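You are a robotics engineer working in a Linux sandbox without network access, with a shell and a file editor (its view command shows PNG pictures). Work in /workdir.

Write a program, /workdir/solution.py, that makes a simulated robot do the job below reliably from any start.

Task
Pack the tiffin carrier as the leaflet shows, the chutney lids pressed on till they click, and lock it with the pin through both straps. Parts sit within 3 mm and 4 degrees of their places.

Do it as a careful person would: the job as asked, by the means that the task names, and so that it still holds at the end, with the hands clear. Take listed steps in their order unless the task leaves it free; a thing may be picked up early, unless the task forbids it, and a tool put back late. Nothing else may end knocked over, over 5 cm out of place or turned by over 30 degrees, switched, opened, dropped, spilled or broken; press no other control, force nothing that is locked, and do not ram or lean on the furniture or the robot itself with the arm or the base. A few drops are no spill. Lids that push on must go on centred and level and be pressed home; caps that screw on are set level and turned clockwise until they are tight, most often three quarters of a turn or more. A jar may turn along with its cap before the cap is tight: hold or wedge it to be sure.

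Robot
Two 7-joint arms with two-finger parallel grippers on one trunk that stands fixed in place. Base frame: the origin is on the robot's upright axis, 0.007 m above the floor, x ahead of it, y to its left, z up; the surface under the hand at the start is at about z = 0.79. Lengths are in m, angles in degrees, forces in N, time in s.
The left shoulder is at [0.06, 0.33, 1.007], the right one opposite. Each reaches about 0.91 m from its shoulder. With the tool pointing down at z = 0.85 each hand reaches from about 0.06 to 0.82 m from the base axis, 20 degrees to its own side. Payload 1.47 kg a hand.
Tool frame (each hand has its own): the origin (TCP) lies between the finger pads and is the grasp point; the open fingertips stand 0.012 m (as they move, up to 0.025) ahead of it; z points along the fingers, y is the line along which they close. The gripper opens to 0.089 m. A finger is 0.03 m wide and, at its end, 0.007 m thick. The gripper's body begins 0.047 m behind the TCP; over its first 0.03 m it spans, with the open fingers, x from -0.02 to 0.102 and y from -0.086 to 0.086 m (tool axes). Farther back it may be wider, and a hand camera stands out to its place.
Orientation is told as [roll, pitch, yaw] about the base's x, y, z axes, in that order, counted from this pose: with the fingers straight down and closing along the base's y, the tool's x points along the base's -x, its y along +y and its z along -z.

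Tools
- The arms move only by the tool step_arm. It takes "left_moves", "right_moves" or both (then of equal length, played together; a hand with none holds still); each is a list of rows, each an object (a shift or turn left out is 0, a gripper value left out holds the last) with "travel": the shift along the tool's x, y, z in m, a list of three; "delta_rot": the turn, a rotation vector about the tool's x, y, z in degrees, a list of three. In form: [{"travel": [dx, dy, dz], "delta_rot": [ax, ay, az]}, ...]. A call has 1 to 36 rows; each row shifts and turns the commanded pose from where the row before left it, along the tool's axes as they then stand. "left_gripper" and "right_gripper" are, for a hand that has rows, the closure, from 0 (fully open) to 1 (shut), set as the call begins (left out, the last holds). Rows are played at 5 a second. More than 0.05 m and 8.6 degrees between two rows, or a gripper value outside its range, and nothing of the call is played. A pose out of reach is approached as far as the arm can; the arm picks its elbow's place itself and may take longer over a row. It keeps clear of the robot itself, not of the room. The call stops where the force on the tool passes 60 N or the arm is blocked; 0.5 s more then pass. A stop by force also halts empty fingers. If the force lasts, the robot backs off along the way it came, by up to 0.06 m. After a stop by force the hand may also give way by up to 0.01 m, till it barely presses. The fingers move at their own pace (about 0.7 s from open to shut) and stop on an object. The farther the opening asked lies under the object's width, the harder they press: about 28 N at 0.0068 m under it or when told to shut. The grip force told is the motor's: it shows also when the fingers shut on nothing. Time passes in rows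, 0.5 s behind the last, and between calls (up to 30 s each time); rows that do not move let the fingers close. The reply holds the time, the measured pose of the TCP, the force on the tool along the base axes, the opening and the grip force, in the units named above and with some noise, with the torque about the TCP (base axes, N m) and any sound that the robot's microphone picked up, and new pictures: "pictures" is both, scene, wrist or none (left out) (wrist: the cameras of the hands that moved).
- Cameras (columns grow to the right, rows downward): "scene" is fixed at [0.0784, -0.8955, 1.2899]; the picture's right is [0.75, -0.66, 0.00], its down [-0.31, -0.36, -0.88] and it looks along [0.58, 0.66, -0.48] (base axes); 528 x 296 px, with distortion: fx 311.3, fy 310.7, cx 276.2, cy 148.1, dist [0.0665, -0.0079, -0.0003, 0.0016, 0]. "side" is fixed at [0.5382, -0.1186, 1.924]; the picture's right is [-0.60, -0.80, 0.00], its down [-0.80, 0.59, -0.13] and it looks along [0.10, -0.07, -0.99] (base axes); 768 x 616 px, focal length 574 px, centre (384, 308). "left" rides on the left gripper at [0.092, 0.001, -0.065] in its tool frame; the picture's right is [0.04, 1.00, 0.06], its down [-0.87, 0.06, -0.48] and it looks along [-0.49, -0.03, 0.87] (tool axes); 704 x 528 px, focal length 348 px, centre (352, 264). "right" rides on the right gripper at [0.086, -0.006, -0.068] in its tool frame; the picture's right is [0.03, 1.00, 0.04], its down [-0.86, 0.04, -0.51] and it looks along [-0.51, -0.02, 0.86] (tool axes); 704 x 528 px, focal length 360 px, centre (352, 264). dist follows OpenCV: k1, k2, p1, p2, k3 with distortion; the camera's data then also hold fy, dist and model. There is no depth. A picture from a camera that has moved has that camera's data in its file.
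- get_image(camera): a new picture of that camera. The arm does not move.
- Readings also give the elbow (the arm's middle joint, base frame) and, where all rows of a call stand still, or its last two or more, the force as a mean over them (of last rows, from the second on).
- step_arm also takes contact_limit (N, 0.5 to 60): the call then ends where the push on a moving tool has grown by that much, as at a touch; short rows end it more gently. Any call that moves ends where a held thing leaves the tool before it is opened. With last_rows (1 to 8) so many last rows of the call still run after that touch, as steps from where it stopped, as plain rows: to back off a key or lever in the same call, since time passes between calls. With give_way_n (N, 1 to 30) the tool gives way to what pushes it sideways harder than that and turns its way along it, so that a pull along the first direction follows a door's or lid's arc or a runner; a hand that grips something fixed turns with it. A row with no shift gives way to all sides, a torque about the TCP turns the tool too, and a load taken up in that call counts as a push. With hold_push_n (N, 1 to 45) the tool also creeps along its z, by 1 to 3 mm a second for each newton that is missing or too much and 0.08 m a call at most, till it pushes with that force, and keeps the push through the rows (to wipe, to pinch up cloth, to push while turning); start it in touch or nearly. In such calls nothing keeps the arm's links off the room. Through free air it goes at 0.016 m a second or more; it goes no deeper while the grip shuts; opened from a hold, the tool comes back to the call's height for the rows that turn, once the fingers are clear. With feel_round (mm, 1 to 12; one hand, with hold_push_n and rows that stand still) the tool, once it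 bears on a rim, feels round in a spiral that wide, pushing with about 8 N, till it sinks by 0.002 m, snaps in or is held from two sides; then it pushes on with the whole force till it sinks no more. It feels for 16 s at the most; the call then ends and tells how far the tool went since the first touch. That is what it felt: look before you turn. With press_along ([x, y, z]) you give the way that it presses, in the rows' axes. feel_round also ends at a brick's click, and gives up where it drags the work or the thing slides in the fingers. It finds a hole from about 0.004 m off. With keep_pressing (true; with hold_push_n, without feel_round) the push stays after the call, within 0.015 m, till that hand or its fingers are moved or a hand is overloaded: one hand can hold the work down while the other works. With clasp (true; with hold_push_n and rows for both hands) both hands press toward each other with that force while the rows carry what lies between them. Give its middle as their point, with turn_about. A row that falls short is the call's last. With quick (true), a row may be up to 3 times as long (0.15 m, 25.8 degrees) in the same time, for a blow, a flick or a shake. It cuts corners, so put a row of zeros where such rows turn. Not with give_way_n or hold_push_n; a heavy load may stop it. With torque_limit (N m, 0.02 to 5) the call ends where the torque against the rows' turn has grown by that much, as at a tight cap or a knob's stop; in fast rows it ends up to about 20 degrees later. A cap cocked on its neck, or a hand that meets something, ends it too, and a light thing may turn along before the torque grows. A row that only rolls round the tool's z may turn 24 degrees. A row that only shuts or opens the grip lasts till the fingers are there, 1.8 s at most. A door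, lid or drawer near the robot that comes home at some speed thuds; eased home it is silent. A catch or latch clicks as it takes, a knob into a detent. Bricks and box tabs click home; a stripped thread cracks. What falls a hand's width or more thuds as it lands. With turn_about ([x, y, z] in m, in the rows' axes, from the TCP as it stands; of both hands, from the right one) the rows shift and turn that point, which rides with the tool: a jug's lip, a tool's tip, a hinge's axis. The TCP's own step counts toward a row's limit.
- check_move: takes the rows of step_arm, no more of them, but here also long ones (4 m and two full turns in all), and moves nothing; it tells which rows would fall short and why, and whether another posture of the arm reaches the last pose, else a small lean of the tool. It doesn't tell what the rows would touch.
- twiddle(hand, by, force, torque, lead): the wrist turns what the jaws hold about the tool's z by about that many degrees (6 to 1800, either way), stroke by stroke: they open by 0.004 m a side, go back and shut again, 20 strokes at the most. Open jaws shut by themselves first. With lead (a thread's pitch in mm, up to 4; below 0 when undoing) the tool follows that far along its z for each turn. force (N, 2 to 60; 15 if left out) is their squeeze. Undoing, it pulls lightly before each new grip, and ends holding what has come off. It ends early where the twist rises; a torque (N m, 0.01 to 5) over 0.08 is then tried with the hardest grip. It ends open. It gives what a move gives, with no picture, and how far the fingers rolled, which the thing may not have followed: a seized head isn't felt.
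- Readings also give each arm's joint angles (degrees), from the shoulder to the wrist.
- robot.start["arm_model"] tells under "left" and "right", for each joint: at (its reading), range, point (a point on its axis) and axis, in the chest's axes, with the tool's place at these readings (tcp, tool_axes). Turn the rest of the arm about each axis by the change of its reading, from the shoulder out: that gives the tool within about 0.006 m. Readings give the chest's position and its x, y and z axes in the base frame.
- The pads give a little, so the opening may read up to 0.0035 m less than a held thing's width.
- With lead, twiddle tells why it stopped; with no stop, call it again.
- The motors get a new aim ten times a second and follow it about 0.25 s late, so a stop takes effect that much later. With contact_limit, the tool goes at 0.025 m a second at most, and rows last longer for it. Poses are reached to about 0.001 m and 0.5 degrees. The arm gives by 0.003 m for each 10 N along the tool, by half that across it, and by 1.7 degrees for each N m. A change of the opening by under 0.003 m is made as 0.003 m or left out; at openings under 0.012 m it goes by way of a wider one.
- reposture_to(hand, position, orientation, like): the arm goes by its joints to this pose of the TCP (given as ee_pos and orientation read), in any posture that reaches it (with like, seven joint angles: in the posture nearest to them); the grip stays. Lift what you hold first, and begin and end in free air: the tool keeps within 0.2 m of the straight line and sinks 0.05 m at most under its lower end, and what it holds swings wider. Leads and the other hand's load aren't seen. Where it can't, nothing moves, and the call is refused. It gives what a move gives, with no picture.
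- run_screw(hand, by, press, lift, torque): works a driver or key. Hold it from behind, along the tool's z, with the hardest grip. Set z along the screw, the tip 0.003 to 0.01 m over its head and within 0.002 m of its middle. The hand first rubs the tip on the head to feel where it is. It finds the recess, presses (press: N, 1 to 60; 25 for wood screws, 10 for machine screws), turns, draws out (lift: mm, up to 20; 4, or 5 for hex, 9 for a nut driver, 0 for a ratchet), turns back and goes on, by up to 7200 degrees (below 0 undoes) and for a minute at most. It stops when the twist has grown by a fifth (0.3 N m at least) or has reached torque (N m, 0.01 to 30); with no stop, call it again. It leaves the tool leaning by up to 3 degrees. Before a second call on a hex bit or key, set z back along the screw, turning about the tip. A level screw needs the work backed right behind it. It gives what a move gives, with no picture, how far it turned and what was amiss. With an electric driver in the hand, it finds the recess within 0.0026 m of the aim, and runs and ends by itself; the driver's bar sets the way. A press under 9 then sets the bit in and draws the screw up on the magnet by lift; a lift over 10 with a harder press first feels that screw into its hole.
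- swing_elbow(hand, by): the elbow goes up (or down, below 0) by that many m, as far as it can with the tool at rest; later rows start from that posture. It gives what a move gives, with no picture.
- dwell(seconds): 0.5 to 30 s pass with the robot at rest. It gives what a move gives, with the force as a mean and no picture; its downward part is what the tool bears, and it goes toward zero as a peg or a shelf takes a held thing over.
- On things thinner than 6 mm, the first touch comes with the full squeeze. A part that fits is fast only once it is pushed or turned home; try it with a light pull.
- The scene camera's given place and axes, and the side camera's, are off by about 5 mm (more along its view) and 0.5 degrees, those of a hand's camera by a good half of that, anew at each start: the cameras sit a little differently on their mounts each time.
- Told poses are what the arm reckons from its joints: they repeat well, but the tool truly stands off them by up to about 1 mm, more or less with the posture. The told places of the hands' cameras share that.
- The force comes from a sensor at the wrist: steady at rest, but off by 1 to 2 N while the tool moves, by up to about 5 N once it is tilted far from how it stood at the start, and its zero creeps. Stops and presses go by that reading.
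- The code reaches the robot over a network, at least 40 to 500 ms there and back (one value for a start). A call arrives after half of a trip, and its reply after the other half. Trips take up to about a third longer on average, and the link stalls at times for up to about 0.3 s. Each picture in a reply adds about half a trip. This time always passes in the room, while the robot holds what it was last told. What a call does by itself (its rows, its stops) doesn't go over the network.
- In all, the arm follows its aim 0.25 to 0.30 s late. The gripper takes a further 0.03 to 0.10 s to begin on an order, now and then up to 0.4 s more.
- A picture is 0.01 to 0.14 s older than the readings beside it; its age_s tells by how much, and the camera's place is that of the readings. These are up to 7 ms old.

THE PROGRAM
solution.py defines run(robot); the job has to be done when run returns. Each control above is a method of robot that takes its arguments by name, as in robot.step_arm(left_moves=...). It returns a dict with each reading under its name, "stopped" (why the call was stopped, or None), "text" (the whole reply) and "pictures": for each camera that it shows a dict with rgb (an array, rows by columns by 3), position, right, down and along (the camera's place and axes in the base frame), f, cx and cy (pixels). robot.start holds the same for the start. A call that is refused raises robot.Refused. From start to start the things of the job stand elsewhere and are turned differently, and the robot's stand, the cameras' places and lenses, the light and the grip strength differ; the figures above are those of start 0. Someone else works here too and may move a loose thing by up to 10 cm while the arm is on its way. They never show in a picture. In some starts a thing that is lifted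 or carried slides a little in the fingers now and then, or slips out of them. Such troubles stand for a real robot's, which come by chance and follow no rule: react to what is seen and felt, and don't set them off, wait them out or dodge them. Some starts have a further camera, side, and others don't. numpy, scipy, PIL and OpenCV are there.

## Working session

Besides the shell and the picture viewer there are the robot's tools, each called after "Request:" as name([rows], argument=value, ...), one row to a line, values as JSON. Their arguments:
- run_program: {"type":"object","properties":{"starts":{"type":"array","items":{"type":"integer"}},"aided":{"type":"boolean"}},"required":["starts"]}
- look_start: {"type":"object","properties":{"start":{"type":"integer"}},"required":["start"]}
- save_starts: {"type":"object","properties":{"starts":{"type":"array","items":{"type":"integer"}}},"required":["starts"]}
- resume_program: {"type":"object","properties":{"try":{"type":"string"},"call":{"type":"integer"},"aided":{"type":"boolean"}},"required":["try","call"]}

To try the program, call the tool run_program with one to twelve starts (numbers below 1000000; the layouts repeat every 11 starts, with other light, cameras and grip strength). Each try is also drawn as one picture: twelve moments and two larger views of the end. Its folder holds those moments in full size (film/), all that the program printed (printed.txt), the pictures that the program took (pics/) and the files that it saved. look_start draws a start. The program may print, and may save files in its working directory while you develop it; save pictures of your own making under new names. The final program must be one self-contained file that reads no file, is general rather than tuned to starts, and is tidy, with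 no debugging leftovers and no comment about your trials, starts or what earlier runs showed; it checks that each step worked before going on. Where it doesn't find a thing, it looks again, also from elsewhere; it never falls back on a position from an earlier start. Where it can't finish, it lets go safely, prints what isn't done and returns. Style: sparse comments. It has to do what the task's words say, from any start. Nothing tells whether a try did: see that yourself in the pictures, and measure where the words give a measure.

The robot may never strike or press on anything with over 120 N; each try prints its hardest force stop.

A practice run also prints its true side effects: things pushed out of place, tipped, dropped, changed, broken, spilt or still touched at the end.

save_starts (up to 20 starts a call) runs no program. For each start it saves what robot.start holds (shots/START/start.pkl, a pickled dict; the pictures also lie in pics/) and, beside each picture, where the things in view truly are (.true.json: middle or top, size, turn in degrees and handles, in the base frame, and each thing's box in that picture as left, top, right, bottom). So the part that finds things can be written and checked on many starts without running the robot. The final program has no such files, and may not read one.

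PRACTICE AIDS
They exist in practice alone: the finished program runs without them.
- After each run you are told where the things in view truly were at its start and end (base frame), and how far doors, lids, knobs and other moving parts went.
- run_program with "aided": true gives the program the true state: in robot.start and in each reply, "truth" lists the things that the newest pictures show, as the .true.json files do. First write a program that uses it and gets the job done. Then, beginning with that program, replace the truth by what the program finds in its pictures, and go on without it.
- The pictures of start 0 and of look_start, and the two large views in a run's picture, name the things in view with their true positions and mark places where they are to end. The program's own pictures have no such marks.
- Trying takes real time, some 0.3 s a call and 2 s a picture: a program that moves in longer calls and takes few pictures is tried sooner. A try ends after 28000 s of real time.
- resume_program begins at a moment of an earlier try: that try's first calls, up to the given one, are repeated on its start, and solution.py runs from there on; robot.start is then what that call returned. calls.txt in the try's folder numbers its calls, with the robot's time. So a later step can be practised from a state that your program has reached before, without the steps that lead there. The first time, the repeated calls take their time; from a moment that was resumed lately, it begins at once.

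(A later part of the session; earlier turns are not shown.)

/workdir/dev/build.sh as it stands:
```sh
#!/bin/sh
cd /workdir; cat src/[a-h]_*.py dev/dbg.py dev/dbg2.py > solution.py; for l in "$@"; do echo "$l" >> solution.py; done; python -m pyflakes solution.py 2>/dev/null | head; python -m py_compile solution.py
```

```bash
cd /workdir && cat src/c_things.py
```

```text
# Outlines of the round parts: (radius, height) in mm at scale 1.
PROFILE = {
    'ring': [(59, 0)],
    'tin': [(59.45, 44.3)],
    'lid': [(59.45, 5)],
    'frame': [(59.15, 7.2)],
    'pot': [(20.9, 23.9)],
    'cap': [(24.4, 0.7), (24.6, 8), (24.35, 10.1)],
    'dish': [(81.7, 17.8)],
    'idli': [(20.5, 4.2), (22, 9.3), (21.85, 12.1), (20.5, 13.8)],
}
STRAP_IN, STRAP_OUT, STRAP_HALF, STRAP_TOP = 61, 64, 11.3, 110.3
HOLE_HEIGHT, HOLE_PLAY = 97.2, 1.4
HANDLE_HEIGHT, CAP_TOP = 39.5, 10.7
PIN_HEAD, PIN_TIP = 13, 158
LEAF = 3.7
CLEAR_EDGE = 0.42
# The edges of a wide open finger as the hand's camera sees them: from, to and outward, in the tool frame.
FINGER_EDGES = np.array([((15.45, 51.85, -3), (15.45, 51.85, 9), (1, 1, 0)), ((14.9, 47.8, 10.4), (14.9, 50.5, 10.4), (1, 0, 1)),
                         ((-12, 44.25, 10.15), (11, 44.25, 10.15), (0, -1, 1)),
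                         ((-14.75, 44.65, -22), (-14.75, 44.65, 7), (-1, -1, 0))])
# The room that they take: rings (inner radius, outer radius, top) and boxes (from x, to x, half width, top).
RINGS = {
    'tin': [(56, 59, 44.5), (51, 59, 7.5)],
    'lid': [(-59, 59, 6), (-35, 35, 10)],
    'frame': [(-59, 59, 7.2)],
    'pot': [(-21.5, 21.5, 24)],
    'cap': [(-25, 25, 10.7)],
    'dish': [(66.5, 82, 7), (69.5, 82, 11), (72.5, 82, 19.3)],
    'idli': [(-22, 22, 15), (-17, 17, 19.7)],
}
BOXES = {
    'lid': [(-35, 35, 7, 46)],
    'frame': [(STRAP_IN, STRAP_OUT, STRAP_HALF, STRAP_TOP), (-STRAP_OUT, -STRAP_IN, STRAP_HALF, STRAP_TOP)],
    'pin': [(-PIN_TIP, 0, 3.5, 3.5), (-PIN_HEAD, PIN_HEAD, 7, 7)],
}


def lathe_outline(profile, eye):
    """The silhouette of a turned shape as points, tangents and outward directions."""
    r, z = np.transpose(profile)
    out = heading(np.arange(0, 360, np.clip(norm(eye - UP * z[0]) / r[0], 1.5, 5)))
    spread = (r - (out @ eye)[:, None]) / np.maximum(eye[2] - z, 1)
    k = spread.argmax(1)
    return out * r[k, None] + UP * z[k, None], np.cross(UP, out), out


def line_outline(a, b, out, count):
    points = a + (b - a) * ((np.arange(count) + 0.5) / count)[:, None]
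    return points, np.tile(b - a, (count, 1)), np.tile(out, (count, 1))


def rod_outlines(a, b, radius, eye, count):
    out = unit(np.cross(b - a, eye - a))
    return [line_outline(a + k * radius * out, b + k * radius * out, k * out, count) for k in (-1, 1)]


def box_outlines(box, eye, spacing):
    """The edges of an upright box that are seen against the background, its foot left out."""
    lines = []
    for axis, i, j in itertools.product(range(3), (0, 1), (0, 1)):
        u, v = (axis + 1) % 3, (axis + 2) % 3
        ends, out = np.array(box, float), np.zeros(3)
        ends[:, u], ends[:, v], out[u], out[v] = box[i][u], box[j][v], 2 * i - 1, 2 * j - 1
        facing = (eye - ends[0]) * out > 0
        if facing[u] != facing[v] and out[2] >= 0:
            lines.append(line_outline(*ends, out, 1 + int(norm(ends[1] - ends[0]) / spacing)))
    return lines


def hull_of(kind):
    """Points all round a part, in its own axes."""
    points = [heading(np.arange(0, 360, 15)) * r + UP * z for _, r, top in RINGS.get(kind, []) for z in (0, top)]
    for a, b, half, top in BOXES.get(kind, []):
        low = -top if kind == 'pin' else 0
        points.append(list(itertools.product(np.linspace(a, b, 2 + (b - a) // 15), (-half, half), (low, top / 2, top))))
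    return np.concatenate(points + [np.zeros((1, 3))])


def outside(a, b):
    return np.hypot(np.maximum(a, 0), np.maximum(b, 0)) + np.minimum(np.maximum(a, b), 0)


def joined(lines):
    return [np.concatenate(part) for part in zip(*lines)]


class Thing:
    """A part with its pose: p is the middle of its foot."""

    def __init__(self, kind, p, scale, yaw=0.0, cue='solid'):
        self.kind, self.p, self.scale, self.cue = kind, np.array(p, float), scale, cue
        self.R = turn(UP * yaw)
        self.name = cue + ' pot' if kind == 'pot' else kind
        self.filled, self.packed = 0.0, False
        self.hull = hull_of(kind) * scale * MM

    @property
    def yaw(self):
        return bearing(self.R[:, 0])

    def world(self, points):
        return self.p + np.asarray(points, float) @ self.R.T * self.scale * MM

    def local(self, points):
        return (points - self.p) @ self.R / (self.scale * MM)

    def outline_points(self):
        return self.hull @ self.R.T + self.p

    def distance(self, points):
        """From points to the thing, taken as solid all the way down."""
        x, y, z = np.moveaxis(self.local(points), -1, 0)
        r = np.hypot(x, y)
        pieces = [(np.maximum(a - r, r - b), z - top) for a, b, top in RINGS.get(self.kind, [])]
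        pieces += [(outside(np.maximum(a - x, x - b), abs(y) - half), z - top) for a, b, half, top in BOXES.get(self.kind, [])]
        return np.min([outside(*piece) for piece in pieces], 0) * self.scale * MM

    def footprint_distance(self, points):
        if self.kind == 'pin':
            return self.distance(points)
        return norm((points - self.p) * FLAT) - norm(self.hull * FLAT).max()

    def outlines(self, view):
        eye = self.local(view.eye)
        if self.kind == 'fingers':
            return [(joined([line_outline(*edge * [1, side, 1], 8) for edge in FINGER_EDGES for side in (-1, 1)]), 'dim')]
        if self.kind == 'pin':
            head = rod_outlines(-X * PIN_HEAD, X * PIN_HEAD, 6.5, eye, 14)
            end = X * (PIN_HEAD - 0.6) + UP * 6 * np.sign(PIN_HEAD - eye[0])
            head.append(line_outline(end - 2 * Y, end + 2 * Y, X, 6))
            point = -X * (PIN_TIP + 0.5)
            tip = [line_outline(point + 1.3 * k * Y, point + 8 * X + 2.7 * k * Y, k * Y, 6) for k in (-1, 1)]
            tip.append(line_outline(point - Y / 2, point + Y / 2, -X, 12))
            shaft = rod_outlines(-X * 18, X * (12 - PIN_TIP), 2.7, eye, 40)
            # Over the lid, steel lies on steel.
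            return [(joined(head), 'dark'), (joined(tip if self.packed else shaft + tip), 'solid')]
        glare = 0.3 * (self.cue == 'any' and self.kind in ('cap', 'idli'))
        parts = [(lathe_outline(np.subtract(PROFILE[self.kind], (glare, 0)), eye), self.cue)]
        if self.kind == 'tin' and self.cue == 'any':
            outer, inner, floor = (lathe_outline([ring], eye) for ring in ((59, 45), (56, 45), (52.5, 4)))
            open_to_view = norm((floor[0] + (eye - floor[0]) * 41 / (eye[2] - 4)) * FLAT) < 55
            parts = [(joined([outer, inner, [part[open_to_view] for part in floor]]), 'any')]
        if self.kind == 'lid':
            # On the carrier, the tins lie behind its near edge.
            rim = [part[(parts[0][0][2] @ eye < 59) | (not self.packed)] for part in parts[0][0]]
            ends = [UP * HANDLE_HEIGHT + k * X * 19 for k in (-1, 1)]
            parts = [(rim, self.cue), (joined(rod_outlines(*ends, 6.5, eye, 14)), 'dark')]
        if self.kind == 'frame':
            straps = [line for a, b, half, top in BOXES['frame']
                      for line in box_outlines([[a, -half, max(25, self.filled + 2)], [b, half, top]], eye, 2)]
            # Only their inner faces can be told from the table by colour; the outer ones mirror it.
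            parts = parts * (not self.filled) + [(joined(straps), 'solid' if self.filled and norm(eye[:2]) < 60 else 'any')]
        return parts

    def traced(self, view):
        """Each outline as points, their normals in the picture, the px per m across them, and its cue."""
        for (points, tangent, out), cue in self.outlines(view):
            points = self.world(points)
            across = unit(np.cross(tangent @ self.R.T, points - view.eye))
            across *= np.sign(np.sum(across * (out @ self.R.T), 1))[:, None]
            normal = across @ view.axes[:, :2]
            gain = view.f / np.maximum((points - view.eye) @ view.axes[:, 2], 0.01) / np.maximum(norm(normal), 0.01)
            yield points, unit(normal), across * gain[:, None], cue

    def contrast(self, views, shifts=np.zeros((1, 3)), which=slice(None)):
        """How well the outlines match the views with the thing shifted by each of these."""
        total, count = 0.0, 0.0
        for view in views:
            for points, normal, gain, cue in list(self.traced(view))[which]:
                uv, gap = view.project(points + shifts[:, None]), normal * np.maximum(1.8, 1.3 * MM * norm(gain))[:, None]
                seen = sample(view.clear, uv) > 0.99
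                total, count = total + np.sum(seen * view.differ(uv - gap, uv + gap, cue), 1), count + seen.sum(1)
        return total / np.maximum(count, 35)

    def seek(self, views, span, reluctance=3):
        """Jumps to the best match within `span` mm, sideways."""
        shifts = Grid(1.5 * MM, [-span * MM] * 2, [span * MM] * 2).points(0).reshape(-1, 3)
        shifts = shifts[norm(shifts) <= span * MM]
        self.p = self.p + shifts[np.argmax(self.contrast(views, shifts) - reluctance * norm(shifts))]

    def spin(self, views, yaws):
        """Takes the turn at which its handle, straps or shaft match best; returns the match."""
        scores = []
        for yaw in yaws:
            self.R = turn(UP * yaw)
            scores.append(self.contrast(views, which=slice(-1, None))[0])
        self.R = turn(UP * yaws[np.argmax(scores)])
        return max(scores)

    def measure(self, view, reach):
        """Outline points in view, px per m across the outline, px to the edge found, its quality."""
        rows = [np.zeros((0, 8))]
        for points, normal, gain, cue in self.traced(view):
            uv = view.project(points)
            seen = (sample(view.clear, uv) > 0.99) | (self.kind == 'fingers')
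            if seen.any():
                span = max(2.0, reach * np.median(norm(gain[seen])))
                rows.append(np.c_[(points[seen], gain[seen]) + view.edges(uv[seen], normal[seen], span, cue)])
        rows = np.concatenate(rows)
        return rows[:, :3], rows[:, 3:6], rows[:, 6], rows[:, 7]

    def fit(self, views, reach, shift=(20, 20, 0), twist=(0, 0, 0), about=None):
        """Fits the pose to the views and returns the share of the outline found.

        It may change by about `shift` mm and `twist` degrees, along the axes and round the point of `about`.
        """
        sigma, total = np.r_[np.multiply(shift, MM), np.radians(twist)] / 2, np.zeros(6)
        pivot, axes = about or (self.p, np.eye(3))
        for span in np.r_[np.geomspace(reach, 1.2, 5), 1.2]:
            points, gain, offset, quality = map(np.concatenate, zip(*(self.measure(v, span * MM) for v in views)))
            if len(points) < 15:
                return 0.0
            step = robust_solve(np.c_[gain @ axes, np.cross(points - pivot, gain) @ axes], offset, quality, sigma, -total,
                                0.7 + span * MM * np.median(norm(gain)) / 3)
            spin, total = turn(np.degrees(axes @ step[3:])), total + step
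            self.p, self.R = pivot + axes @ step[:3] + spin @ (self.p - pivot), spin @ self.R
            pivot = pivot + axes @ step[:3]
        return float(np.mean((quality > 0.25) & (abs(offset) < 1 + 0.4 * MM * norm(gain))))

    def sight(self, view):
        """Moves a small thing to the clearest disc near it and tells whether there is one; on steel, faint edges are everywhere."""
        (radius, top), found = np.multiply(max(PROFILE[self.kind]), self.scale * MM), []
        peaks = disc_peaks([view], self.cue, [radius], self.p[2] + top, Grid(MM, self.p[:2] - 0.06, self.p[:2] + 0.06), 0.15)
        for p in [self.p] + [centre - UP * top for centre, _, _ in peaks if norm((centre - self.p) * FLAT) < radius][:4]:
            twin = copy.copy(self)
            twin.p = p
            if twin.fit([view], 4, (8, 8, 0)):
                _, gain, offset, quality = twin.measure(view, 1.2 * MM)
                found.append((np.mean(quality * (abs(offset) < 1 + 0.4 * MM * norm(gain))), twin.p))
        sharpness, self.p = max([(CLEAR_EDGE, self.p)] + found, key=lambda f: f[0])
        return sharpness > CLEAR_EDGE


def robust_solve(J, offset, quality, sigma, pull, tolerance):
    """Least squares with outliers damped; the prior draws the answer to `pull` within `sigma`."""
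    x = np.zeros(len(sigma))
    A = J * sigma
    for width in np.geomspace(max(tolerance, 1.5 * np.median(abs(offset))), tolerance, 6):
        w = quality / (1 + ((offset - A @ x) / width) ** 2) ** 2
        x = np.linalg.solve(A.T @ (A * w[:, None]) + np.eye(len(x)), A.T @ (w * offset) + pull / np.maximum(sigma, 1e-12))
    return x * sigma


def calibrate(views, rings):
    """Adjusts the rings and the cameras' errors till all the views agree, also with the open fingers in them."""
    lenses = list({id(v.lens): v.lens for v in views}.values())
    base = 9 * len(lenses)
    spread = np.r_[np.array([2.5, 2.5, 5]) * MM, [0.005] * 3, [MM] * 3] / 4
    sigma = np.r_[np.tile(spread, len(lenses)), np.tile([0.02, 0.02, 0.02, 0.2], len(rings))]
    for reach in (14, 9, 5, 3, 2, 1.5):
        rows = []
        for view in views:
            fingers = Thing('fingers', view.p, 1)
            fingers.R = view.R
            for k, thing in enumerate(rings + [fingers] * (view.width > OPEN - 0.5 * MM and reach < 4)):
                points, gain, offset, quality = thing.measure(view, reach * MM)
                J, i = np.zeros((len(points), len(sigma))), 9 * lenses.index(view.lens)
                J[:, i:i + 6] = -np.c_[gain @ view.axes, np.cross(points - view.eye, gain) @ view.axes]
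                if thing is not fingers:
                    J[:, i + 6:i + 9] = -gain
                    J[:, base + 4 * k:base + 4 * k + 4] = np.c_[gain, np.sum(gain * (points - thing.p), 1) / thing.scale]
                rows.append(np.c_[J, offset, quality])
        rows = np.concatenate(rows)
        pull = np.r_[-np.concatenate([lens.error for lens in lenses]), np.zeros(4 * len(rings))]
        step = robust_solve(rows[:, :-2], rows[:, -2], rows[:, -1], sigma, pull, 0.7 + reach / 4)
        for lens, change in zip(lenses, step[:base].reshape(-1, 9)):
            lens.error += change
        for ring, change in zip(rings, step[base:].reshape(-1, 4)):
            ring.p, ring.scale = ring.p + change[:3], ring.scale + change[3]
        for view in views:
            view.refresh()
```

```bash
cd /workdir && md5sum solution.py && cat dev/dbg2.py; echo ------; cat dev/check.py; echo ------; cat dev/edit.py; echo -----; cat dev/util.py | head -60; ls runs/035_start203/pics | tail -8; ls runs/035_start203/pics | wc -l; nproc; df -h /workdir | tail -1
```

```text
905517b9ca745bb7230f351d33dac54b  solution.py


_N = dict(tin='tiffin tin', lid='tiffin lid', frame='tiffin frame', cap='chutney pot lid', idli='idli', pin='locking pin', red='tomato chutney pot', green='mint chutney pot', dish='steel idli dish')
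_H = dict(tin=22.25, lid=23, frame=55.25, cap=5.35, idli=9.85, pot=12, dish=9.6)
def _vs(t, v):
    if not getattr(v, 'truth', None) or t.kind == 'ring': return ''
    c = t.world([-72.5, 0, 0] if t.kind == 'pin' else [0, 0, _H[t.kind]])
    T = [u for u in v.truth if u['name'] == _N.get(t.kind) or (t.kind == 'pot' and u['name'].endswith('pot'))]
    if not T: return 'no truth'
    u = min(T, key=lambda u: norm(np.array(u['centre']) - c))
    return 'TRUTH d %s tilt %.1f/%s' % (((c - u['centre']) * 1e3).round(1), norm(swing(UP, t.R[:, 2])), u['tilt'])
_fit = Thing.fit; _mute = []
def _dfit(self, views, *a, **k):
    p, R = self.p, self.R; r = _fit(self, views, *a, **k)
    if _mute: _mute.append(round(r, 2)); return r
    if len(views) < 3 and not _mute: LOG('    fit', self.kind, self.cue, '%.2f' % r, 'moved', ((self.p - p) * 1e3).round(1), turn_of(self.R @ R.T).round(1), _vs(self, views[-1]), views[-1].name)
    _pk.dump(([v.name for v in views], dict(vars(self)), p, R, a, k), _fits); _fits.flush()
    return r
Thing.fit = _dfit; _fits = open('fits.pkl', 'wb')
def _show(x):
    if isinstance(x, Thing): return x.kind
    if isinstance(x, Arm): return x.name
    if isinstance(x, Grasp): return 'tilt%.0f' % norm(facing_and_tilt(x.R)[1])
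    if isinstance(x, (tuple, list)): return '(' + ' '.join(map(_show, x[:3])) + ')'
    if isinstance(x, np.ndarray): return str(x.round(4)) if x.ndim == 1 else ''
    if isinstance(x, float): return '%.4f' % x
    return str(x) if isinstance(x, (str, int, np.bool_, Exception)) else ''
def _trace(cls, name):
    f = getattr(cls, name)
    def g(self, *a, **k):
        LOG('>', name, '[%d]' % _n[1], *map(_show, a))
        try: r = f(self, *a, **k)
        except Snag as e:
            LOG('< SNAG', name, e); raise
        if _show(r): LOG('<', name, _show(r))
        return r
    setattr(cls, name, g)
for _c in (Hands, Packer):
    for _k, _f in list(vars(_c).items()):
        if callable(_f) and not isinstance(_f, staticmethod) and _k not in ('__init__', 'other', 'approach', 'travel', 'withdraw', 'packed', 'loose', 'top', 'carrier_points', 'place_at', 'refit', 'view_of', 'check_load', 'locate_carrier', 'steps', 'spare', 'resight', 'missing', 'pin_place', 'pin_out', 'look_down', 'unpack', 'leave', 'sweep', 'set_down', 'shift_carrier', 'nearest_arm', 'take_for', 'move'): _trace(_c, _k)
def _static(cls, name):
    f = getattr(cls, name)
    def g(*a, **k):
        r = f(*a, **k); LOG('<', name, _show(r)); return r
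    setattr(cls, name, staticmethod(g))
_static(Hands, 'lower')
_ld = Packer.look_down
def _dld(self, *a):
    _mute.append(0)
    try: v = _ld(self, *a)
    finally: sh = _mute[1:]; _mute.clear()
    T = [u for u in v.truth or [] if u['name'] == 'tiffin frame']
    LOG('    down', v.name, sh[:-13], 'play', ((self.top().p - self.frame.p) * 1e3)[:2].round(1), 'top', _vs(self.top(), v)[6:], 'frame %.2f' % self.frame.contrast([v])[0], _vs(self.frame, v)[6:-11], 'yaw %.1f' % self.frame.yaw, T[0]['yaw'] if T else '', 'eye', self.frame.local(v.eye).round())
    return v
Packer.look_down = _dld
_si = Thing.sight
def _dsi(self, v):
    p = self.p; _mute.append(0)
    try: r = _si(self, v)
    finally: sh = _mute[1:]; _mute.clear()
    LOG('    sight', self.kind, r, sh, 'moved', ((self.p - p) * 1e3).round(1), _vs(self, v), v.name)
    return r
Thing.sight = _dsi
_cl = Hands.check_load
def _dcl(arm):
    t = arm.load; p, R = t.p, t.R; _mute.append(0)
    try: v = _cl(arm)
    finally: sh = _mute[1:]; _mute.clear()
    LOG('    load', t.kind, sh, 'moved(tool)', ((t.p - p) @ arm.R * 1e3).round(1), (turn_of(t.R @ R.T) @ arm.R).round(1), _vs(t, v), v.name)
    _pk.dump(([v.name], dict(vars(t)), p, R, (0,) * 4, {}), _fits); _fits.flush()
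    return v
Hands.check_load = staticmethod(_dcl)
def SAVE(job, done):
    _pk.dump((dict(vars(job.scene), things=[vars(t) for t in job.scene.things], grid=None), [vars(a.lens) for a in job.arms], (done, {k: job.scene.things.index(t) if t in job.scene.things else vars(t) for k, t in job.slots.items()})), open('state%d.pkl' % _n[1], 'wb')); LOG('STATE', _n[1], done)
_steps = Packer.steps
RESUME = None; SKIP_LOOK = True; HOOK = lambda job: 0
def _dsteps(self):
    skip = 0
    if RESUME:
        d, lenses, (skip, slots) = _pk.load(open(RESUME, 'rb')); th = d.pop('things'); d.pop('grid'); vars(self.scene).update(d)
        for t in th:
            T = Thing(t['kind'], t['p'], t['scale']); vars(T).update(t); self.scene.things.append(T)
        for k, t in slots.items():
            self.slots[k] = self.scene.things[t] if isinstance(t, int) else Thing(t['kind'], t['p'], t['scale'], cue=t['cue'])
        for a, l in zip(self.arms, lenses): vars(a.lens).update(l); a.aim = a.p, a.R; a.look()
        self.closed = {t.name for t in self.slots.values() if t not in self.scene.things}; self.calibrated = True; self.frame = (self.packed('frame') or [None])[0]
        HOOK(self)
        for name in ('free_hands', 'look_round') * SKIP_LOOK:
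            setattr(self, name, lambda *a, name=name: delattr(self, name))
    def wrapped(k, name, f):
        def g():
            if k >= STOP_AT: return
            SAVE(self, k); LOG('=====', name); f()
        return g
    return [(name, wrapped(k, name, f)) for k, (name, f) in enumerate(_steps(self))][skip:]
Packer.steps = _dsteps; STOP_AT = 99; MOST_SNAGS = 4
_run = run
def run(robot):
    import traceback
    try: _run(robot)
    except Exception: LOG(traceback.format_exc()); print(traceback.format_exc()[-300:])
------
# end state of aided runs, from the truth of the last pictures
exec(open('/workdir/dev/common.py').read())
def errors(T):
    by=collections.defaultdict(list)
    for u in T: by[u['name']].append(u)
    f=by['tiffin frame'][0]; s=f['size'][0]/.128; fr=Thing('frame',np.r_[f['centre'][:2],f['foot_top_z'][0]],s,f['yaw'])
    loc=lambda u: fr.local(np.array(u['centre']))
    near=lambda n:[u for u in by[n] if norm(loc(u)[:2])<60]
    tins=sorted(near('tiffin tin'),key=lambda u:u['centre'][2]); out=[]
    def e(u,pl,par=None):
        a=min(norm((loc(u)-q)[:2]) for q in pl)*s; b=a if par is None else min(norm((loc(u)-loc(par)-q)[:2]) for q in pl)*s
        return ('%.1f'%a if par is None else '%.1f/%.1f'%(a,b))+'!'*int(max(a,b)>2.5)+('T%d!'%u['tilt'] if u['tilt']>2 else '')
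    out+=['tin']+[e(u,[0*X]) for u in tins]+['idli']+[e(u,IDLI_PLACES,tins[0]) for u in near('idli')]
    pots=near('tomato chutney pot')+near('mint chutney pot')
    out+=['pot']+[e(u,[POT_PLACES['red pot' if 'tomato' in u['name'] else 'green pot']],tins[-1]) for u in pots]
    out+=['cap']+['%.1f'%h+'!'*int(h>11.3) for h in [loc(u)[2]-loc(pots[0])[2] for u in near('chutney pot lid')]]
    for u in near('tiffin lid'): out+=['lid',e(u,[0*X]),'%.0f°'%wrap(u['yaw']-f['yaw'],180),'z%.1f'%loc(u)[2]]
    for u in near('locking pin'): out+=['pin',e(u,[8.2*X]),str(((loc(u)-[8.2,0,95.8])*s).round(1))]
    return ' '.join(out)
if __name__=='__main__':
  for run in sorted(r.split('/')[-1] for a in sys.argv[1:] for r in glob.glob(f'/workdir/runs/{a}*')):
    for f in sorted(glob.glob(f'/workdir/runs/{run}/v[0-9]*.pkl'))[::-1]:
        T=pickle.load(open(f,'rb'))['truth']
        if any(u['name']=='tiffin frame' for u in T): break
    print(run[:4]+run[9:],errors(T))
------
def edit(p,*pairs):
    p='/workdir/'+p; s=open(p).read()
    for a,b in zip(pairs[::2],pairs[1::2]):
        assert s.count(a)==1,(p,a,s.count(a)); s=s.replace(a,b)
    open(p,'w').write(s)
def between(p,a,b,new):
    p='/workdir/'+p; s=open(p).read(); i=s.index(a); j=s.index(b,i) if b else len(s)
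    open(p,'w').write(s[:i]+new+s[j:])
-----
exec(open('/workdir/dev/base0.py').read())
def proj(c,P):
    d=np.asarray(P)-c['position']; z=d@c['along']
    return np.stack([c['cx']-.5+c['f']*(d@c['right'])/z, c['cy']-.5+c['f']*(d@c['down'])/z],-1)
def rect(c,o,ex,ey,w,h,res):
    u,v=np.meshgrid(np.arange(w)*res,np.arange(h)*res)
    uv=proj(c,o+u[...,None]*ex+v[...,None]*ey).astype(np.float32)
    return cv2.remap(np.ascontiguousarray(c['rgb'][...,::-1]),uv[...,0],uv[...,1],cv2.INTER_CUBIC)
def ray(c,u,v): return c['right']*(u+.5-c['cx'])/c['f']+c['down']*(v+.5-c['cy'])/c['f']+c['along']
def hit(c,u,v,z):
    d=ray(c,u,v); return c['position']+d*(z-c['position'][2])/d[2]
def tri(obs):
    A=np.zeros((3,3)); b=np.zeros(3)
    for c,u,v in obs:
        d=ray(c,u,v); d/=np.linalg.norm(d); M=np.eye(3)-np.outer(d,d); A+=M; b+=M@c['position']
    return np.linalg.solve(A,b)
408_right.json
408_right.png
411_right.json
411_right.png
414_right.json
414_right.png
418_right.json
418_right.png
204
2
/dev/vda        252G   21G   61G  26% /
```

```bash
cd /workdir && cat src/d_arm.py; ls runs | awk -F_ '{print $1}' | sort | uniq -c | tail -14
```

```text
class Snag(Exception):
    """A step did not go as planned; it may be tried again after a fresh look."""


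def facing_and_tilt(R):
    tilt = swing(-UP, R[:, 2])
    return bearing(turn(-tilt) @ R[:, 0]), tilt


class Arm:
    def __init__(self, robot, readings, name):
        self.robot, self.readings, self.name = robot, readings, name
        self.side = 1 if name == 'left' else -1
        self.shoulder = np.array(readings['chest position']) + [0.06, 0.33 * self.side, 0]
        self.lens = Lens()
        self.load, self.hold, self.gripped, self.origin = None, None, None, None
        self.heard = ''
        self.view = None
        self.aim = self.p, self.R

    @property
    def p(self):
        return self.readings[self.name + '_ee_pos'] + self.lens.error[6:]

    @property
    def R(self):
        return Rotation.from_euler('xyz', self.readings[self.name + '_orientation'], degrees=True).as_matrix() @ DOWN

    @property
    def width(self):
        return self.readings[self.name + '_gripper_width']

    @property
    def squeeze(self):
        return self.readings[self.name + '_grasp_force']

    @property
    def force(self):
        return np.array(self.readings.get(self.name + '_mean force') or self.readings[self.name + '_wrist_force'], float)

    @property
    def moment(self):
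        return np.array(self.readings[self.name + '_moment'], float)

    @property
    def holding(self):
        return bool(self.load) and self.width > 0.5 * self.gripped[0] and self.squeeze > 0.3 * self.gripped[1]

    @property
    def wound(self):
        """How far the shoulder has turned away from the plain, elbow-up posture."""
        return abs(self.readings[self.name + '_joint angles'][0] + self.side * self.azimuth(self.p, self.R))

    @property
    def clicked(self):
        return 'snap' in self.heard or 'click' in self.heard

    def slack(self, p, R):
        """How far a pose lies inside the arm's reach."""
        wrist = p - 0.247 * R[:, 2] - self.shoulder
        along = wrist @ R[:, 2]
        return 0.649 - np.hypot(along, np.sqrt(np.maximum(norm(wrist) ** 2 - along ** 2, 0)) - 0.076)

    def azimuth(self, p, R):
        return bearing(p - 0.247 * R[:, 2] - self.shoulder)

    def twist(self, p, R):
        """The turn of the last joint from its middle; it cannot pass 180."""
        return wrap(facing_and_tilt(R)[0] - self.azimuth(p, R))

    def within_reach(self, p, R):
        for _ in range(40):
            short = 0.008 - self.slack(p, R)
            if short < 0.5 * MM:
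                break
            p = p - short * heading(self.azimuth(p, R))
        return p

    def line(self, start, goal, step=0.04, angle=8.0):
        """Poses along a straight line, turning the way that the last joint allows."""
        (a, b), tilts = ([self.azimuth(*e) + self.twist(*e) for e in (start, goal)],
                         [facing_and_tilt(e[1])[1] for e in (start, goal)])
        sweep = 1.1 * abs(b - a) + norm(tilts[1] - tilts[0])
        count = max(1, math.ceil(norm(goal[0] - start[0]) / step), math.ceil(sweep / angle))
        return [(start[0] + (goal[0] - start[0]) * f, turn(tilts[0] + (tilts[1] - tilts[0]) * f) @ hand_axes(a + (b - a) * f))
                for f in np.arange(1, count + 1) / count]

    def note(self, reply):
        self.readings.pop(self.name + '_mean force', None)
        self.readings.update(reply)
        self.heard += str(reply.get('heard') or '')
        if self.load:
            self.load.p, self.load.R = self.p + self.R @ self.hold[0], self.R @ self.hold[1]

    def take(self, thing):
        """From now on the thing rides with the tool, as it stands now."""
        if thing is not self.load:
            self.gripped, self.origin = (self.width, self.squeeze), (thing.p, thing.R)
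        self.load, self.hold = thing, (self.R.T @ (thing.p - self.p), self.R.T @ thing.R)

    def putting(self, p, R, rise=0.0):
        """The tool pose that puts the load at this pose, or `rise` above it."""
        axes = R @ self.hold[1].T
        return p - axes @ self.hold[0] + UP * rise, axes

    def play(self, poses, width=None, rest=0, pressing=False, **options):
        """Moves through the poses; returns why it stopped early, or None."""
        (p, R), rows, stopped = self.aim, [], None
        for p1, R1 in poses:
            count = max(1, math.ceil(norm(p1 - p) / 0.049), math.ceil(norm(turn_of(R.T @ R1)) / 8.5))
            shift, spin = (p1 - p) / count, turn_of(R.T @ R1) / count
            for _ in range(count):
                rows.append({'travel': (R.T @ shift).tolist(), 'delta_rot': spin.tolist()})
                p, R = p + shift, R @ turn(spin)
        rows += [{'travel': [0, 0, 0]}] * rest
        if width is not None:
            options[self.name + '_gripper'] = float(np.clip(1 - width / OPEN, 0, 1))
        while rows and not stopped:
            self.note(self.robot.step_arm(**{self.name + '_moves': rows[:36]}, **options))
            rows, stopped = rows[36:], self.readings['stopped']
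        # Rows add to the pose last commanded, which the readings only hint at.
        trust = min(0.25 + 4 * norm(p - self.aim[0]), 0.8) if norm(self.p - p) < 3 * MM else 1
        trust = 1 if stopped else 0 if pressing else trust
        self.aim = p + trust * (self.p - p), turn(trust * turn_of(self.R @ R.T)) @ R
        if self.load and not self.holding:
            # The fingers may yet close on it again.
            self.note(self.robot.dwell(seconds=1.5))
            raise Snag('the %s slipped in the fingers' % self.load.kind)
        if poses and 'left the tool' in (stopped or ''):
            gaps = [norm(p - self.p) + norm(turn_of(R @ self.R.T)) / 300 for p, R in poses]
            return self.play(poses[np.argmin(gaps):], width, rest, pressing, **options)
        return stopped

    def go(self, p, R=None, step=0.04, **options):
        return self.play(self.line(self.aim, (p, self.aim[1] if R is None else R), step), **options)

    def shift(self, by, **options):
        return self.go(self.aim[0] + by, **options)

    def grip(self, width):
        self.play([], width, rest=1)

    def look(self):
        self.play([], rest=1, pictures='wrist')
        self.view = View(self.readings['pictures'][self.name], self.lens, self.p, self.R, self.width)
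        return self.view

    def chain(self, angles):
        """The tool's pose and the joints' points and axes at these joint angles."""
        model, chest = self.robot.start['arm_model'][self.name], self.robot.start['chest position']
        R, shift, points, axes = np.array(self.robot.start['chest axes'], float).T, np.array(chest, float), [], []
        for point, axis, change in zip(np.array(model['point']), unit(np.array(model['axis'])), angles - model['at']):
            points.append(R @ point + shift)
            axes.append(R @ axis)
            R = R @ turn(axis * change)
            shift = points[-1] - R @ point
        return R @ model['tcp'] + shift, R @ np.transpose(model['tool_axes']), np.array(points), np.array(axes)

    def unwind(self, p, R):
        """Goes to a pose with the elbow up and the last joint near its middle."""
        angles = np.array([-self.side * self.azimuth(p, R), 0, 0, 90, 0, 70, 0])
        for _ in range(80):
            p1, R1, points, axes = self.chain(angles)
            J = np.vstack([np.cross(axes, p1 - points).T, 0.3 * axes.T])
            miss = np.r_[p - p1, 0.3 * np.radians(turn_of(R @ R1.T))]
            change = np.degrees(J.T @ np.linalg.solve(J @ J.T + 1e-4 * np.eye(6), miss))
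            angles += change / max(1, abs(change).max() / 10)
        orientation = Rotation.from_matrix(R @ DOWN).as_euler('xyz', degrees=True)
        self.note(self.robot.reposture_to(hand=self.name, position=p.tolist(), orientation=orientation.tolist(),
                                          like=angles.tolist()))
        self.aim = self.p, self.R
     12 022
      1 023
      1 024
      1 025
      1 026
      1 027
      1 028
     12 029
     11 030
      1 031
      1 032
      1 033
      1 034
     11 035
```

```bash
cd /workdir && dev/build.sh "MOST_SNAGS = 8" && md5sum solution.py && python dev/check.py 022 029 2>&1 | tail -26
```

```text
2d169613562e8eaad9b9a9d3b680d147  solution.py
022_67 tin 1.0 0.0 idli 0.9/0.1 0.1/0.9 1.3/0.8 pot 1.2/1.2 0.7/0.7 cap 10.1 10.1 lid 1.0 0° z108.9 pin 0.9T5! [ 0.9 -0.  -0.1]
022_68 tin 1.4 0.0 idli 0.5/1.5 1.2/1.8 0.8/1.6 pot 0.5/0.5 1.8/1.8 cap 9.8 9.8 lid 0.0 0° z109.3 pin 0.4T40! [-0.3 -0.1  0.7]
022_69 tin 1.0 1.0 idli 1.9/1.0 0.4/0.7 0.9/0.3 pot 1.1/0.2 1.4/1.1 cap 10.0
022_70 tin 1.0 1.0 idli 0.9/0.8 1.8/1.8 0.6/1.2 pot 0.0/1.0 1.0/0.0 cap 10.1 10.1 lid 0.0 0° z108.8 pin 1.0T5! [ 1.  -0.  -0.8]
022_71 tin 1.0 1.0 idli 0.6/0.5 1.7/1.0 2.3/1.6 pot 1.0/0.3 1.0/0.3 cap 9.9 9.9 lid 1.0 0° z109.1 pin 2.0T5! [1.7 1.  0.5]
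022_72 tin 1.0 2.2 idli 0.4/1.2 0.6/1.4 2.5/1.5 pot 22.9/21.1! 0.9/2.2 cap 25.2!
022_73 tin 0.0 1.0 idli 1.2/1.2 1.2/1.2 0.3/0.3 pot 2.1/1.8 1.5/2.3 cap 9.4 9.4 lid 1.4 0° z108.2 pin 1.2T4! [-0.7  1.  -0.8]
022_74 tin 1.0 1.0 idli 1.4/2.1 0.7/1.2 1.4/1.2 pot 1.1/0.5 1.1/0.5 cap 10.6 10.6 lid 0.0 1° z108.4 pin 0.9T4! [ 0.9 -0.   0.5]
022_75 tin 1.0 0.0 idli 1.4/0.6 0.6/0.9 0.4/0.6 pot 0.0/0.0 1.0/1.0 cap 10.1 10.1 lid 0.0 0° z108.8 pin 1.4T4! [ 1.   1.  -0.8]
022_76 tin 0.0 1.0 idli 0.5/0.5 0.5/0.5 1.3/1.3 pot 0.0/1.0 1.0/1.4 cap 10.6 10.6 lid 1.0 0° z108.6 pin 0.7T5! [ 0.7 -0.  -0.5]
022_77 tin 1.0 1.0 idli 1.5/1.7 0.3/1.3 1.6/1.8 pot 1.1/0.4 1.1/0.4 cap 10.0 10.0 lid 1.0 0° z108.7 pin 0.6T5! [-0.6 -0.  -0.2]
022_78 tin 1.0 1.0 idli 1.1/0.5 1.4/0.6 1.0/1.6 pot 1.0/1.2 1.2/1.0 cap 10.1 10.1 lid 0.0 -1° z108.9 pin 0.7T13! [-0.1  0.7 -0.1]
029_79 tin 1.0 0.0 idli 0.7/1.7 1.5/0.9 0.7/0.8 pot 1.0/1.0 1.2/1.2 cap 9.8 9.8 lid 0.0 -1° z109.3 pin 0.4T5! [-0.3 -0.1  0.7]
029_80 tin 1.0 0.0 idli 1.4/1.2 1.0/0.3 2.3/1.4 pot 1.3/1.3 1.5/1.5 cap 10.0 10.0 lid 0.0 0° z108.9 pin 1.5T5! [1.1 1.  0.7]
029_81 tin 1.0 0.0 idli 2.0/1.4 0.9/0.8 1.2/0.6 pot 0.0/0.0 0.0/0.0 cap 10.1 10.1 lid 0.0 0° z108.8 pin 0.0T13! [ 0.  -0.  -0.8]
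029_82 tin 1.0 1.0 idli 1.1/0.6 1.4/1.8 1.2/0.2 pot 0.7/0.3 1.3/0.3 cap 9.9 9.9 lid 0.0 1° z109.1 pin 1.0T5! [-0.3 -1.   0.5]
029_83 tin 1.0 1.0 idli 0.9/0.1 2.1/1.9 0.2/0.8 pot 0.3/1.3 1.2/2.0 cap 10.1 10.1 lid 1.0 0° z108.9 pin 0.1T5! [-0.1 -0.  -0.1]
029_84 tin 0.0 1.0 idli 1.2/1.2 0.3/0.3 0.3/0.3 pot 1.8/2.1 1.0/0.2 cap 9.4 9.4 lid 1.4 0° z108.2 pin 2.1T13! [-0.7  2.  -0.8]
029_85 tin 0.0 0.0 idli 0.8/0.8 0.3/0.3 0.8/0.8 pot 0.5/0.5 1.8/1.8 cap 10.6 10.6 lid 1.0 0° z108.4 pin 1.4T4! [ 0.9 -1.   0.5]
029_86 tin 1.0 1.0 idli 0.9/0.3 1.5/1.3 0.6/0.8 pot 0.5/0.5 1.1/1.8 cap 10.1 10.1 lid 1.0 -1° z108.8 pin 1.0T4! [ 1.  -0.2 -0.8]
029_87 tin 1.0 1.0 idli 1.0/1.7 1.9/1.2 0.7/1.2 pot 1.0/0.0 0.0/1.0 cap 10.6 10.6 lid 1.4 1° z108.6 pin 0.3T5! [-0.3 -0.  -0.5]
029_88 tin 1.0 1.4 idli 1.0/1.9 1.3/2.3 1.0/1.9 pot 0.4/1.7 0.4/1.2 cap 10.0 10.0 lid 0.0 0° z108.7 pin 0.4T5! [ 0.4 -0.  -0.2]
029_89 tin 1.0 1.0 idli 1.4/2.2 1.4/0.9 1.0/2.0 pot 1.0/0.3 0.3/1.0 cap 10.1 10.1 lid 1.4 0° z108.9 pin 1.0T5! [-0.1  1.  -0.1]
029_90 tin 1.0 0.0 idli 2.0/1.6 2.3/1.4 2.6/1.6! pot 1.0/1.0 0.1/0.1 cap 9.8 9.8 lid 1.0 -1° z108.3 pin 1.9T5! [ 1.7  1.  -0.3]
```

Request:
run_program(starts=[203,204,205,206,207,210], aided=true)

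```text
start 203: the program ran to its end; ended at 845 s after 376 calls; force stops 0; side effects: none; picture: runs/036_start203/film.png
truly, at the start (base frame, m): tiffin frame middle [0.741, -0.159, 0.762], turned -117.0 degrees; tiffin tin middle [0.612, 0.008, 0.729], turned 159.0 degrees; tiffin tin middle [0.604, -0.183, 0.729], turned -160.0 degrees; idli middle [0.756, 0.255, 0.72], turned 164.0 degrees; idli middle [0.69, 0.275, 0.72], turned 163.0 degrees; idli middle [0.683, 0.215, 0.72], turned 13.0 degrees; mint chutney pot middle [0.663, -0.266, 0.718], turned -179.0 degrees; tomato chutney pot middle [0.637, -0.416, 0.718], turned 178.0 degrees; tiffin lid middle [0.82, 0.052, 0.729], turned -102.0 degrees; locking pin middle [0.789, -0.339, 0.711], turned -124.0 degrees; chutney pot lid middle [0.609, -0.311, 0.711], turned 144.0 degrees; chutney pot lid middle [0.552, -0.423, 0.711], turned 157.0 degrees; steel idli dish middle [0.711, 0.241, 0.716], turned -179.0 degrees; washing-up liquid middle [0.964, 0.115, 0.815], turned -148.0 degrees
truly, at the end (base frame, m): tiffin frame middle [0.613, 0.0, 0.762], turned -89.0 degrees; tiffin tin middle [0.612, 0.001, 0.774], turned 120.0 degrees; tiffin tin middle [0.613, 0.001, 0.733], turned -19.0 degrees; idli middle [0.599, -0.024, 0.724], turned 31.0 degrees; idli middle [0.6, 0.025, 0.724], turned 169.0 degrees; idli middle [0.64, 0.0, 0.724], turned 134.0 degrees; mint chutney pot middle [0.586, 0.0, 0.767], turned 141.0 degrees; tomato chutney pot middle [0.638, 0.001, 0.767], turned 168.0 degrees; tiffin lid middle [0.612, 0.0, 0.816], turned -90.0 degrees; locking pin middle [0.613, -0.007, 0.803], turned -89.0 degrees; chutney pot lid middle [0.638, 0.001, 0.777], turned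 144.0 degrees; chutney pot lid middle [0.586, 0.0, 0.777], turned 158.0 degrees
The carrier is packed and locked.

start 204: the program ran to its end; ended at 994 s after 403 calls; force stops 0; side effects: none; picture: runs/036_start204/film.png
truly, at the start (base frame, m): tiffin frame middle [0.755, -0.191, 0.753], turned -112.0 degrees; tiffin tin middle [0.596, 0.001, 0.72], turned 178.0 degrees; tiffin tin middle [0.57, -0.218, 0.72], turned -179.0 degrees; idli middle [0.693, 0.196, 0.711], turned 54.0 degrees; idli middle [0.643, 0.234, 0.711], turned 10.0 degrees; idli middle [0.612, 0.185, 0.711], turned 51.0 degrees; mint chutney pot middle [0.592, -0.477, 0.71], turned 156.0 degrees; tomato chutney pot middle [0.609, -0.349, 0.71], turned -174.0 degrees; tiffin lid middle [0.758, 0.026, 0.721], turned -88.0 degrees; locking pin middle [0.746, -0.346, 0.703], turned -117.0 degrees; chutney pot lid middle [0.504, -0.377, 0.703], turned 165.0 degrees; chutney pot lid middle [0.5, -0.483, 0.703], turned 150.0 degrees; steel idli dish middle [0.652, 0.2, 0.707], turned 160.0 degrees
truly, at the end (base frame, m): tiffin frame middle [0.591, 0.0, 0.753], turned -90.0 degrees; tiffin tin middle [0.591, 0.0, 0.765], turned 90.0 degrees; tiffin tin middle [0.592, 0.0, 0.725], turned -169.0 degrees; idli middle [0.577, 0.025, 0.716], turned 174.0 degrees; idli middle [0.578, -0.023, 0.716], turned -35.0 degrees; idli middle [0.618, 0.0, 0.716], turned -159.0 degrees; mint chutney pot middle [0.564, 0.001, 0.758], turned 156.0 degrees; tomato chutney pot middle [0.618, 0.0, 0.758], turned -172.0 degrees; tiffin lid middle [0.591, 0.0, 0.806], turned -91.0 degrees; locking pin middle [0.592, -0.009, 0.793], turned -90.0 degrees; chutney pot lid middle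 [0.618, 0.0, 0.768], turned 126.0 degrees; chutney pot lid middle [0.564, 0.001, 0.768], turned 139.0 degrees
The carrier is packed and locked.

start 205: the program ran to its end; ended at 977 s after 457 calls; force stops 0; side effects: none; picture: runs/036_start205/film.png
truly, at the start (base frame, m): tiffin frame middle [0.767, -0.069, 0.815], turned -79.0 degrees; tiffin tin middle [0.74, 0.129, 0.78], turned -171.0 degrees; tiffin tin middle [0.604, -0.125, 0.78], turned -162.0 degrees; idli middle [0.683, 0.372, 0.771], turned 49.0 degrees; idli middle [0.64, 0.415, 0.771], turned -89.0 degrees; idli middle [0.62, 0.35, 0.771], turned 87.0 degrees; mint chutney pot middle [0.648, -0.303, 0.769], turned 175.0 degrees; tomato chutney pot middle [0.636, -0.237, 0.769], turned -175.0 degrees; tiffin lid middle [0.559, 0.03, 0.781], turned -95.0 degrees; locking pin middle [0.728, -0.267, 0.762], turned -62.0 degrees; chutney pot lid middle [0.536, -0.251, 0.762], turned -169.0 degrees; chutney pot lid middle [0.646, -0.368, 0.762], turned 149.0 degrees; steel idli dish middle [0.645, 0.368, 0.767], turned 163.0 degrees
truly, at the end (base frame, m): tiffin frame middle [0.571, 0.02, 0.815], turned -90.0 degrees; tiffin tin middle [0.571, 0.02, 0.828], turned -151.0 degrees; tiffin tin middle [0.572, 0.02, 0.785], turned -169.0 degrees; idli middle [0.557, 0.046, 0.776], turned 55.0 degrees; idli middle [0.558, -0.005, 0.776], turned 56.0 degrees; idli middle [0.601, 0.021, 0.776], turned -138.0 degrees; mint chutney pot middle [0.542, 0.02, 0.821], turned 115.0 degrees; tomato chutney pot middle [0.599, 0.02, 0.821], turned -126.0 degrees; tiffin lid middle [0.572, 0.021, 0.872], turned -89.0 degrees; locking pin middle [0.573, 0.011, 0.858], turned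 -90.0 degrees; chutney pot lid middle [0.599, 0.02, 0.831], turned -165.0 degrees; chutney pot lid middle [0.542, 0.02, 0.831], turned 149.0 degrees
Snag: the idli is not where it was
Snag: the pin slipped in the fingers
The carrier is packed and locked.

start 206: the program ran to its end; ended at 849 s after 380 calls; force stops 0; side effects: none; picture: runs/036_start206/film.png
truly, at the start (base frame, m): tiffin frame middle [0.778, -0.013, 0.864], turned -102.0 degrees; tiffin tin middle [0.574, 0.04, 0.823], turned 174.0 degrees; tiffin tin middle [0.593, -0.124, 0.823], turned -160.0 degrees; idli middle [0.617, 0.377, 0.812], turned 39.0 degrees; idli middle [0.556, 0.449, 0.812], turned -40.0 degrees; idli middle [0.541, 0.373, 0.812], turned 152.0 degrees; mint chutney pot middle [0.649, -0.372, 0.811], turned -175.0 degrees; tomato chutney pot middle [0.659, -0.26, 0.811], turned -178.0 degrees; tiffin lid middle [0.736, 0.177, 0.824], turned -56.0 degrees; locking pin middle [0.775, -0.273, 0.802], turned -126.0 degrees; chutney pot lid middle [0.542, -0.258, 0.803], turned 164.0 degrees; chutney pot lid middle [0.554, -0.4, 0.803], turned -163.0 degrees
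truly, at the end (base frame, m): tiffin frame middle [0.55, 0.04, 0.864], turned -90.0 degrees; tiffin tin middle [0.551, 0.041, 0.878], turned 157.0 degrees; tiffin tin middle [0.549, 0.04, 0.829], turned -170.0 degrees; idli middle [0.533, 0.069, 0.818], turned 178.0 degrees; idli middle [0.583, 0.04, 0.818], turned -141.0 degrees; idli middle [0.532, 0.012, 0.818], turned -3.0 degrees; mint chutney pot middle [0.517, 0.041, 0.87], turned -176.0 degrees; tomato chutney pot middle [0.582, 0.04, 0.87], turned 152.0 degrees; tiffin lid middle [0.55, 0.04, 0.929], turned -90.0 degrees; locking pin middle [0.55, 0.03, 0.914], turned -90.0 degrees; chutney pot lid middle [0.582, 0.04, 0.883], turned 164.0 degrees; chutney pot lid middle [0.517, 0.041, 0.883], turned -164.0 degrees
The carrier is packed and locked.

start 207: the program ran to its end; ended at 810 s after 394 calls; force stops 0; side effects: none; picture: runs/036_start207/film.png
truly, at the start (base frame, m): tiffin frame middle [0.751, -0.21, 0.774], turned -88.0 degrees; tiffin tin middle [0.573, -0.045, 0.738], turned 165.0 degrees; tiffin tin middle [0.555, -0.228, 0.738], turned 153.0 degrees; idli middle [0.795, 0.188, 0.728], turned -155.0 degrees; idli middle [0.735, 0.226, 0.728], turned 47.0 degrees; idli middle [0.737, 0.135, 0.728], turned -96.0 degrees; mint chutney pot middle [0.576, -0.515, 0.727], turned 178.0 degrees; tomato chutney pot middle [0.493, -0.339, 0.727], turned 149.0 degrees; tiffin lid middle [0.774, -0.037, 0.739], turned -84.0 degrees; locking pin middle [0.713, -0.412, 0.719], turned -101.0 degrees; chutney pot lid middle [0.593, -0.394, 0.72], turned -149.0 degrees; chutney pot lid middle [0.495, -0.47, 0.72], turned 129.0 degrees; steel tumbler middle [0.588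, 0.165, 0.761], turned -79.0 degrees; steel idli dish middle [0.75, 0.176, 0.724], turned 170.0 degrees; washing-up liquid middle [0.413, -0.685, 0.821], turned -56.0 degrees
truly, at the end (base frame, m): tiffin frame middle [0.582, -0.059, 0.774], turned -91.0 degrees; tiffin tin middle [0.582, -0.059, 0.787], turned 164.0 degrees; tiffin tin middle [0.582, -0.06, 0.743], turned -158.0 degrees; idli middle [0.566, -0.086, 0.733], turned 86.0 degrees; idli middle [0.567, -0.032, 0.733], turned 71.0 degrees; idli middle [0.611, -0.061, 0.733], turned 13.0 degrees; mint chutney pot middle [0.553, -0.059, 0.78], turned 167.0 degrees; tomato chutney pot middle [0.612, -0.06, 0.78], turned 139.0 degrees; tiffin lid middle [0.582, -0.059, 0.833], turned -91.0 degrees; locking pin middle [0.583, -0.067, 0.818], turned -91.0 degrees; chutney pot lid middle [0.612, -0.06, 0.791], turned -150.0 degrees; chutney pot lid middle [0.553, -0.059, 0.791], turned 128.0 degrees
The carrier is packed and locked.

start 210: the program ran to its end; ended at 863 s after 401 calls; force stops 0; side effects: none; picture: runs/036_start210/film.png
truly, at the start (base frame, m): tiffin frame middle [0.718, -0.253, 0.765], turned -99.0 degrees; tiffin tin middle [0.583, -0.081, 0.731], turned -175.0 degrees; tiffin tin middle [0.583, -0.282, 0.731], turned 174.0 degrees; idli middle [0.754, 0.147, 0.722], turned 19.0 degrees; idli middle [0.676, 0.146, 0.722], turned -106.0 degrees; idli middle [0.703, 0.088, 0.722], turned 9.0 degrees; mint chutney pot middle [0.558, -0.54, 0.72], turned 161.0 degrees; tomato chutney pot middle [0.576, -0.432, 0.72], turned 177.0 degrees; tiffin lid middle [0.755, -0.061, 0.732], turned -82.0 degrees; locking pin middle [0.683, -0.456, 0.713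], turned -115.0 degrees; chutney pot lid middle [0.515, -0.389, 0.713], turned 169.0 degrees; chutney pot lid middle [0.455, -0.481, 0.713], turned 169.0 degrees; steel idli dish middle [0.717, 0.129, 0.718], turned -178.0 degrees
truly, at the end (base frame, m): tiffin frame middle [0.611, 0.0, 0.765], turned -89.0 degrees; tiffin tin middle [0.611, 0.0, 0.777], turned -163.0 degrees; tiffin tin middle [0.61, 0.0, 0.735], turned -85.0 degrees; idli middle [0.596, -0.025, 0.726], turned -105.0 degrees; idli middle [0.596, 0.024, 0.726], turned -125.0 degrees; idli middle [0.639, 0.001, 0.726], turned 109.0 degrees; mint chutney pot middle [0.583, 0.001, 0.77], turned 161.0 degrees; tomato chutney pot middle [0.639, 0.001, 0.77], turned -152.0 degrees; tiffin lid middle [0.611, 0.0, 0.82], turned -89.0 degrees; locking pin middle [0.611, -0.009, 0.806], turned -89.0 degrees; chutney pot lid middle [0.639, 0.001, 0.78], turned 166.0 degrees; chutney pot lid middle [0.583, 0.001, 0.78], turned 169.0 degrees
Snag: the pin slipped in the fingers
The carrier is packed and locked.
```

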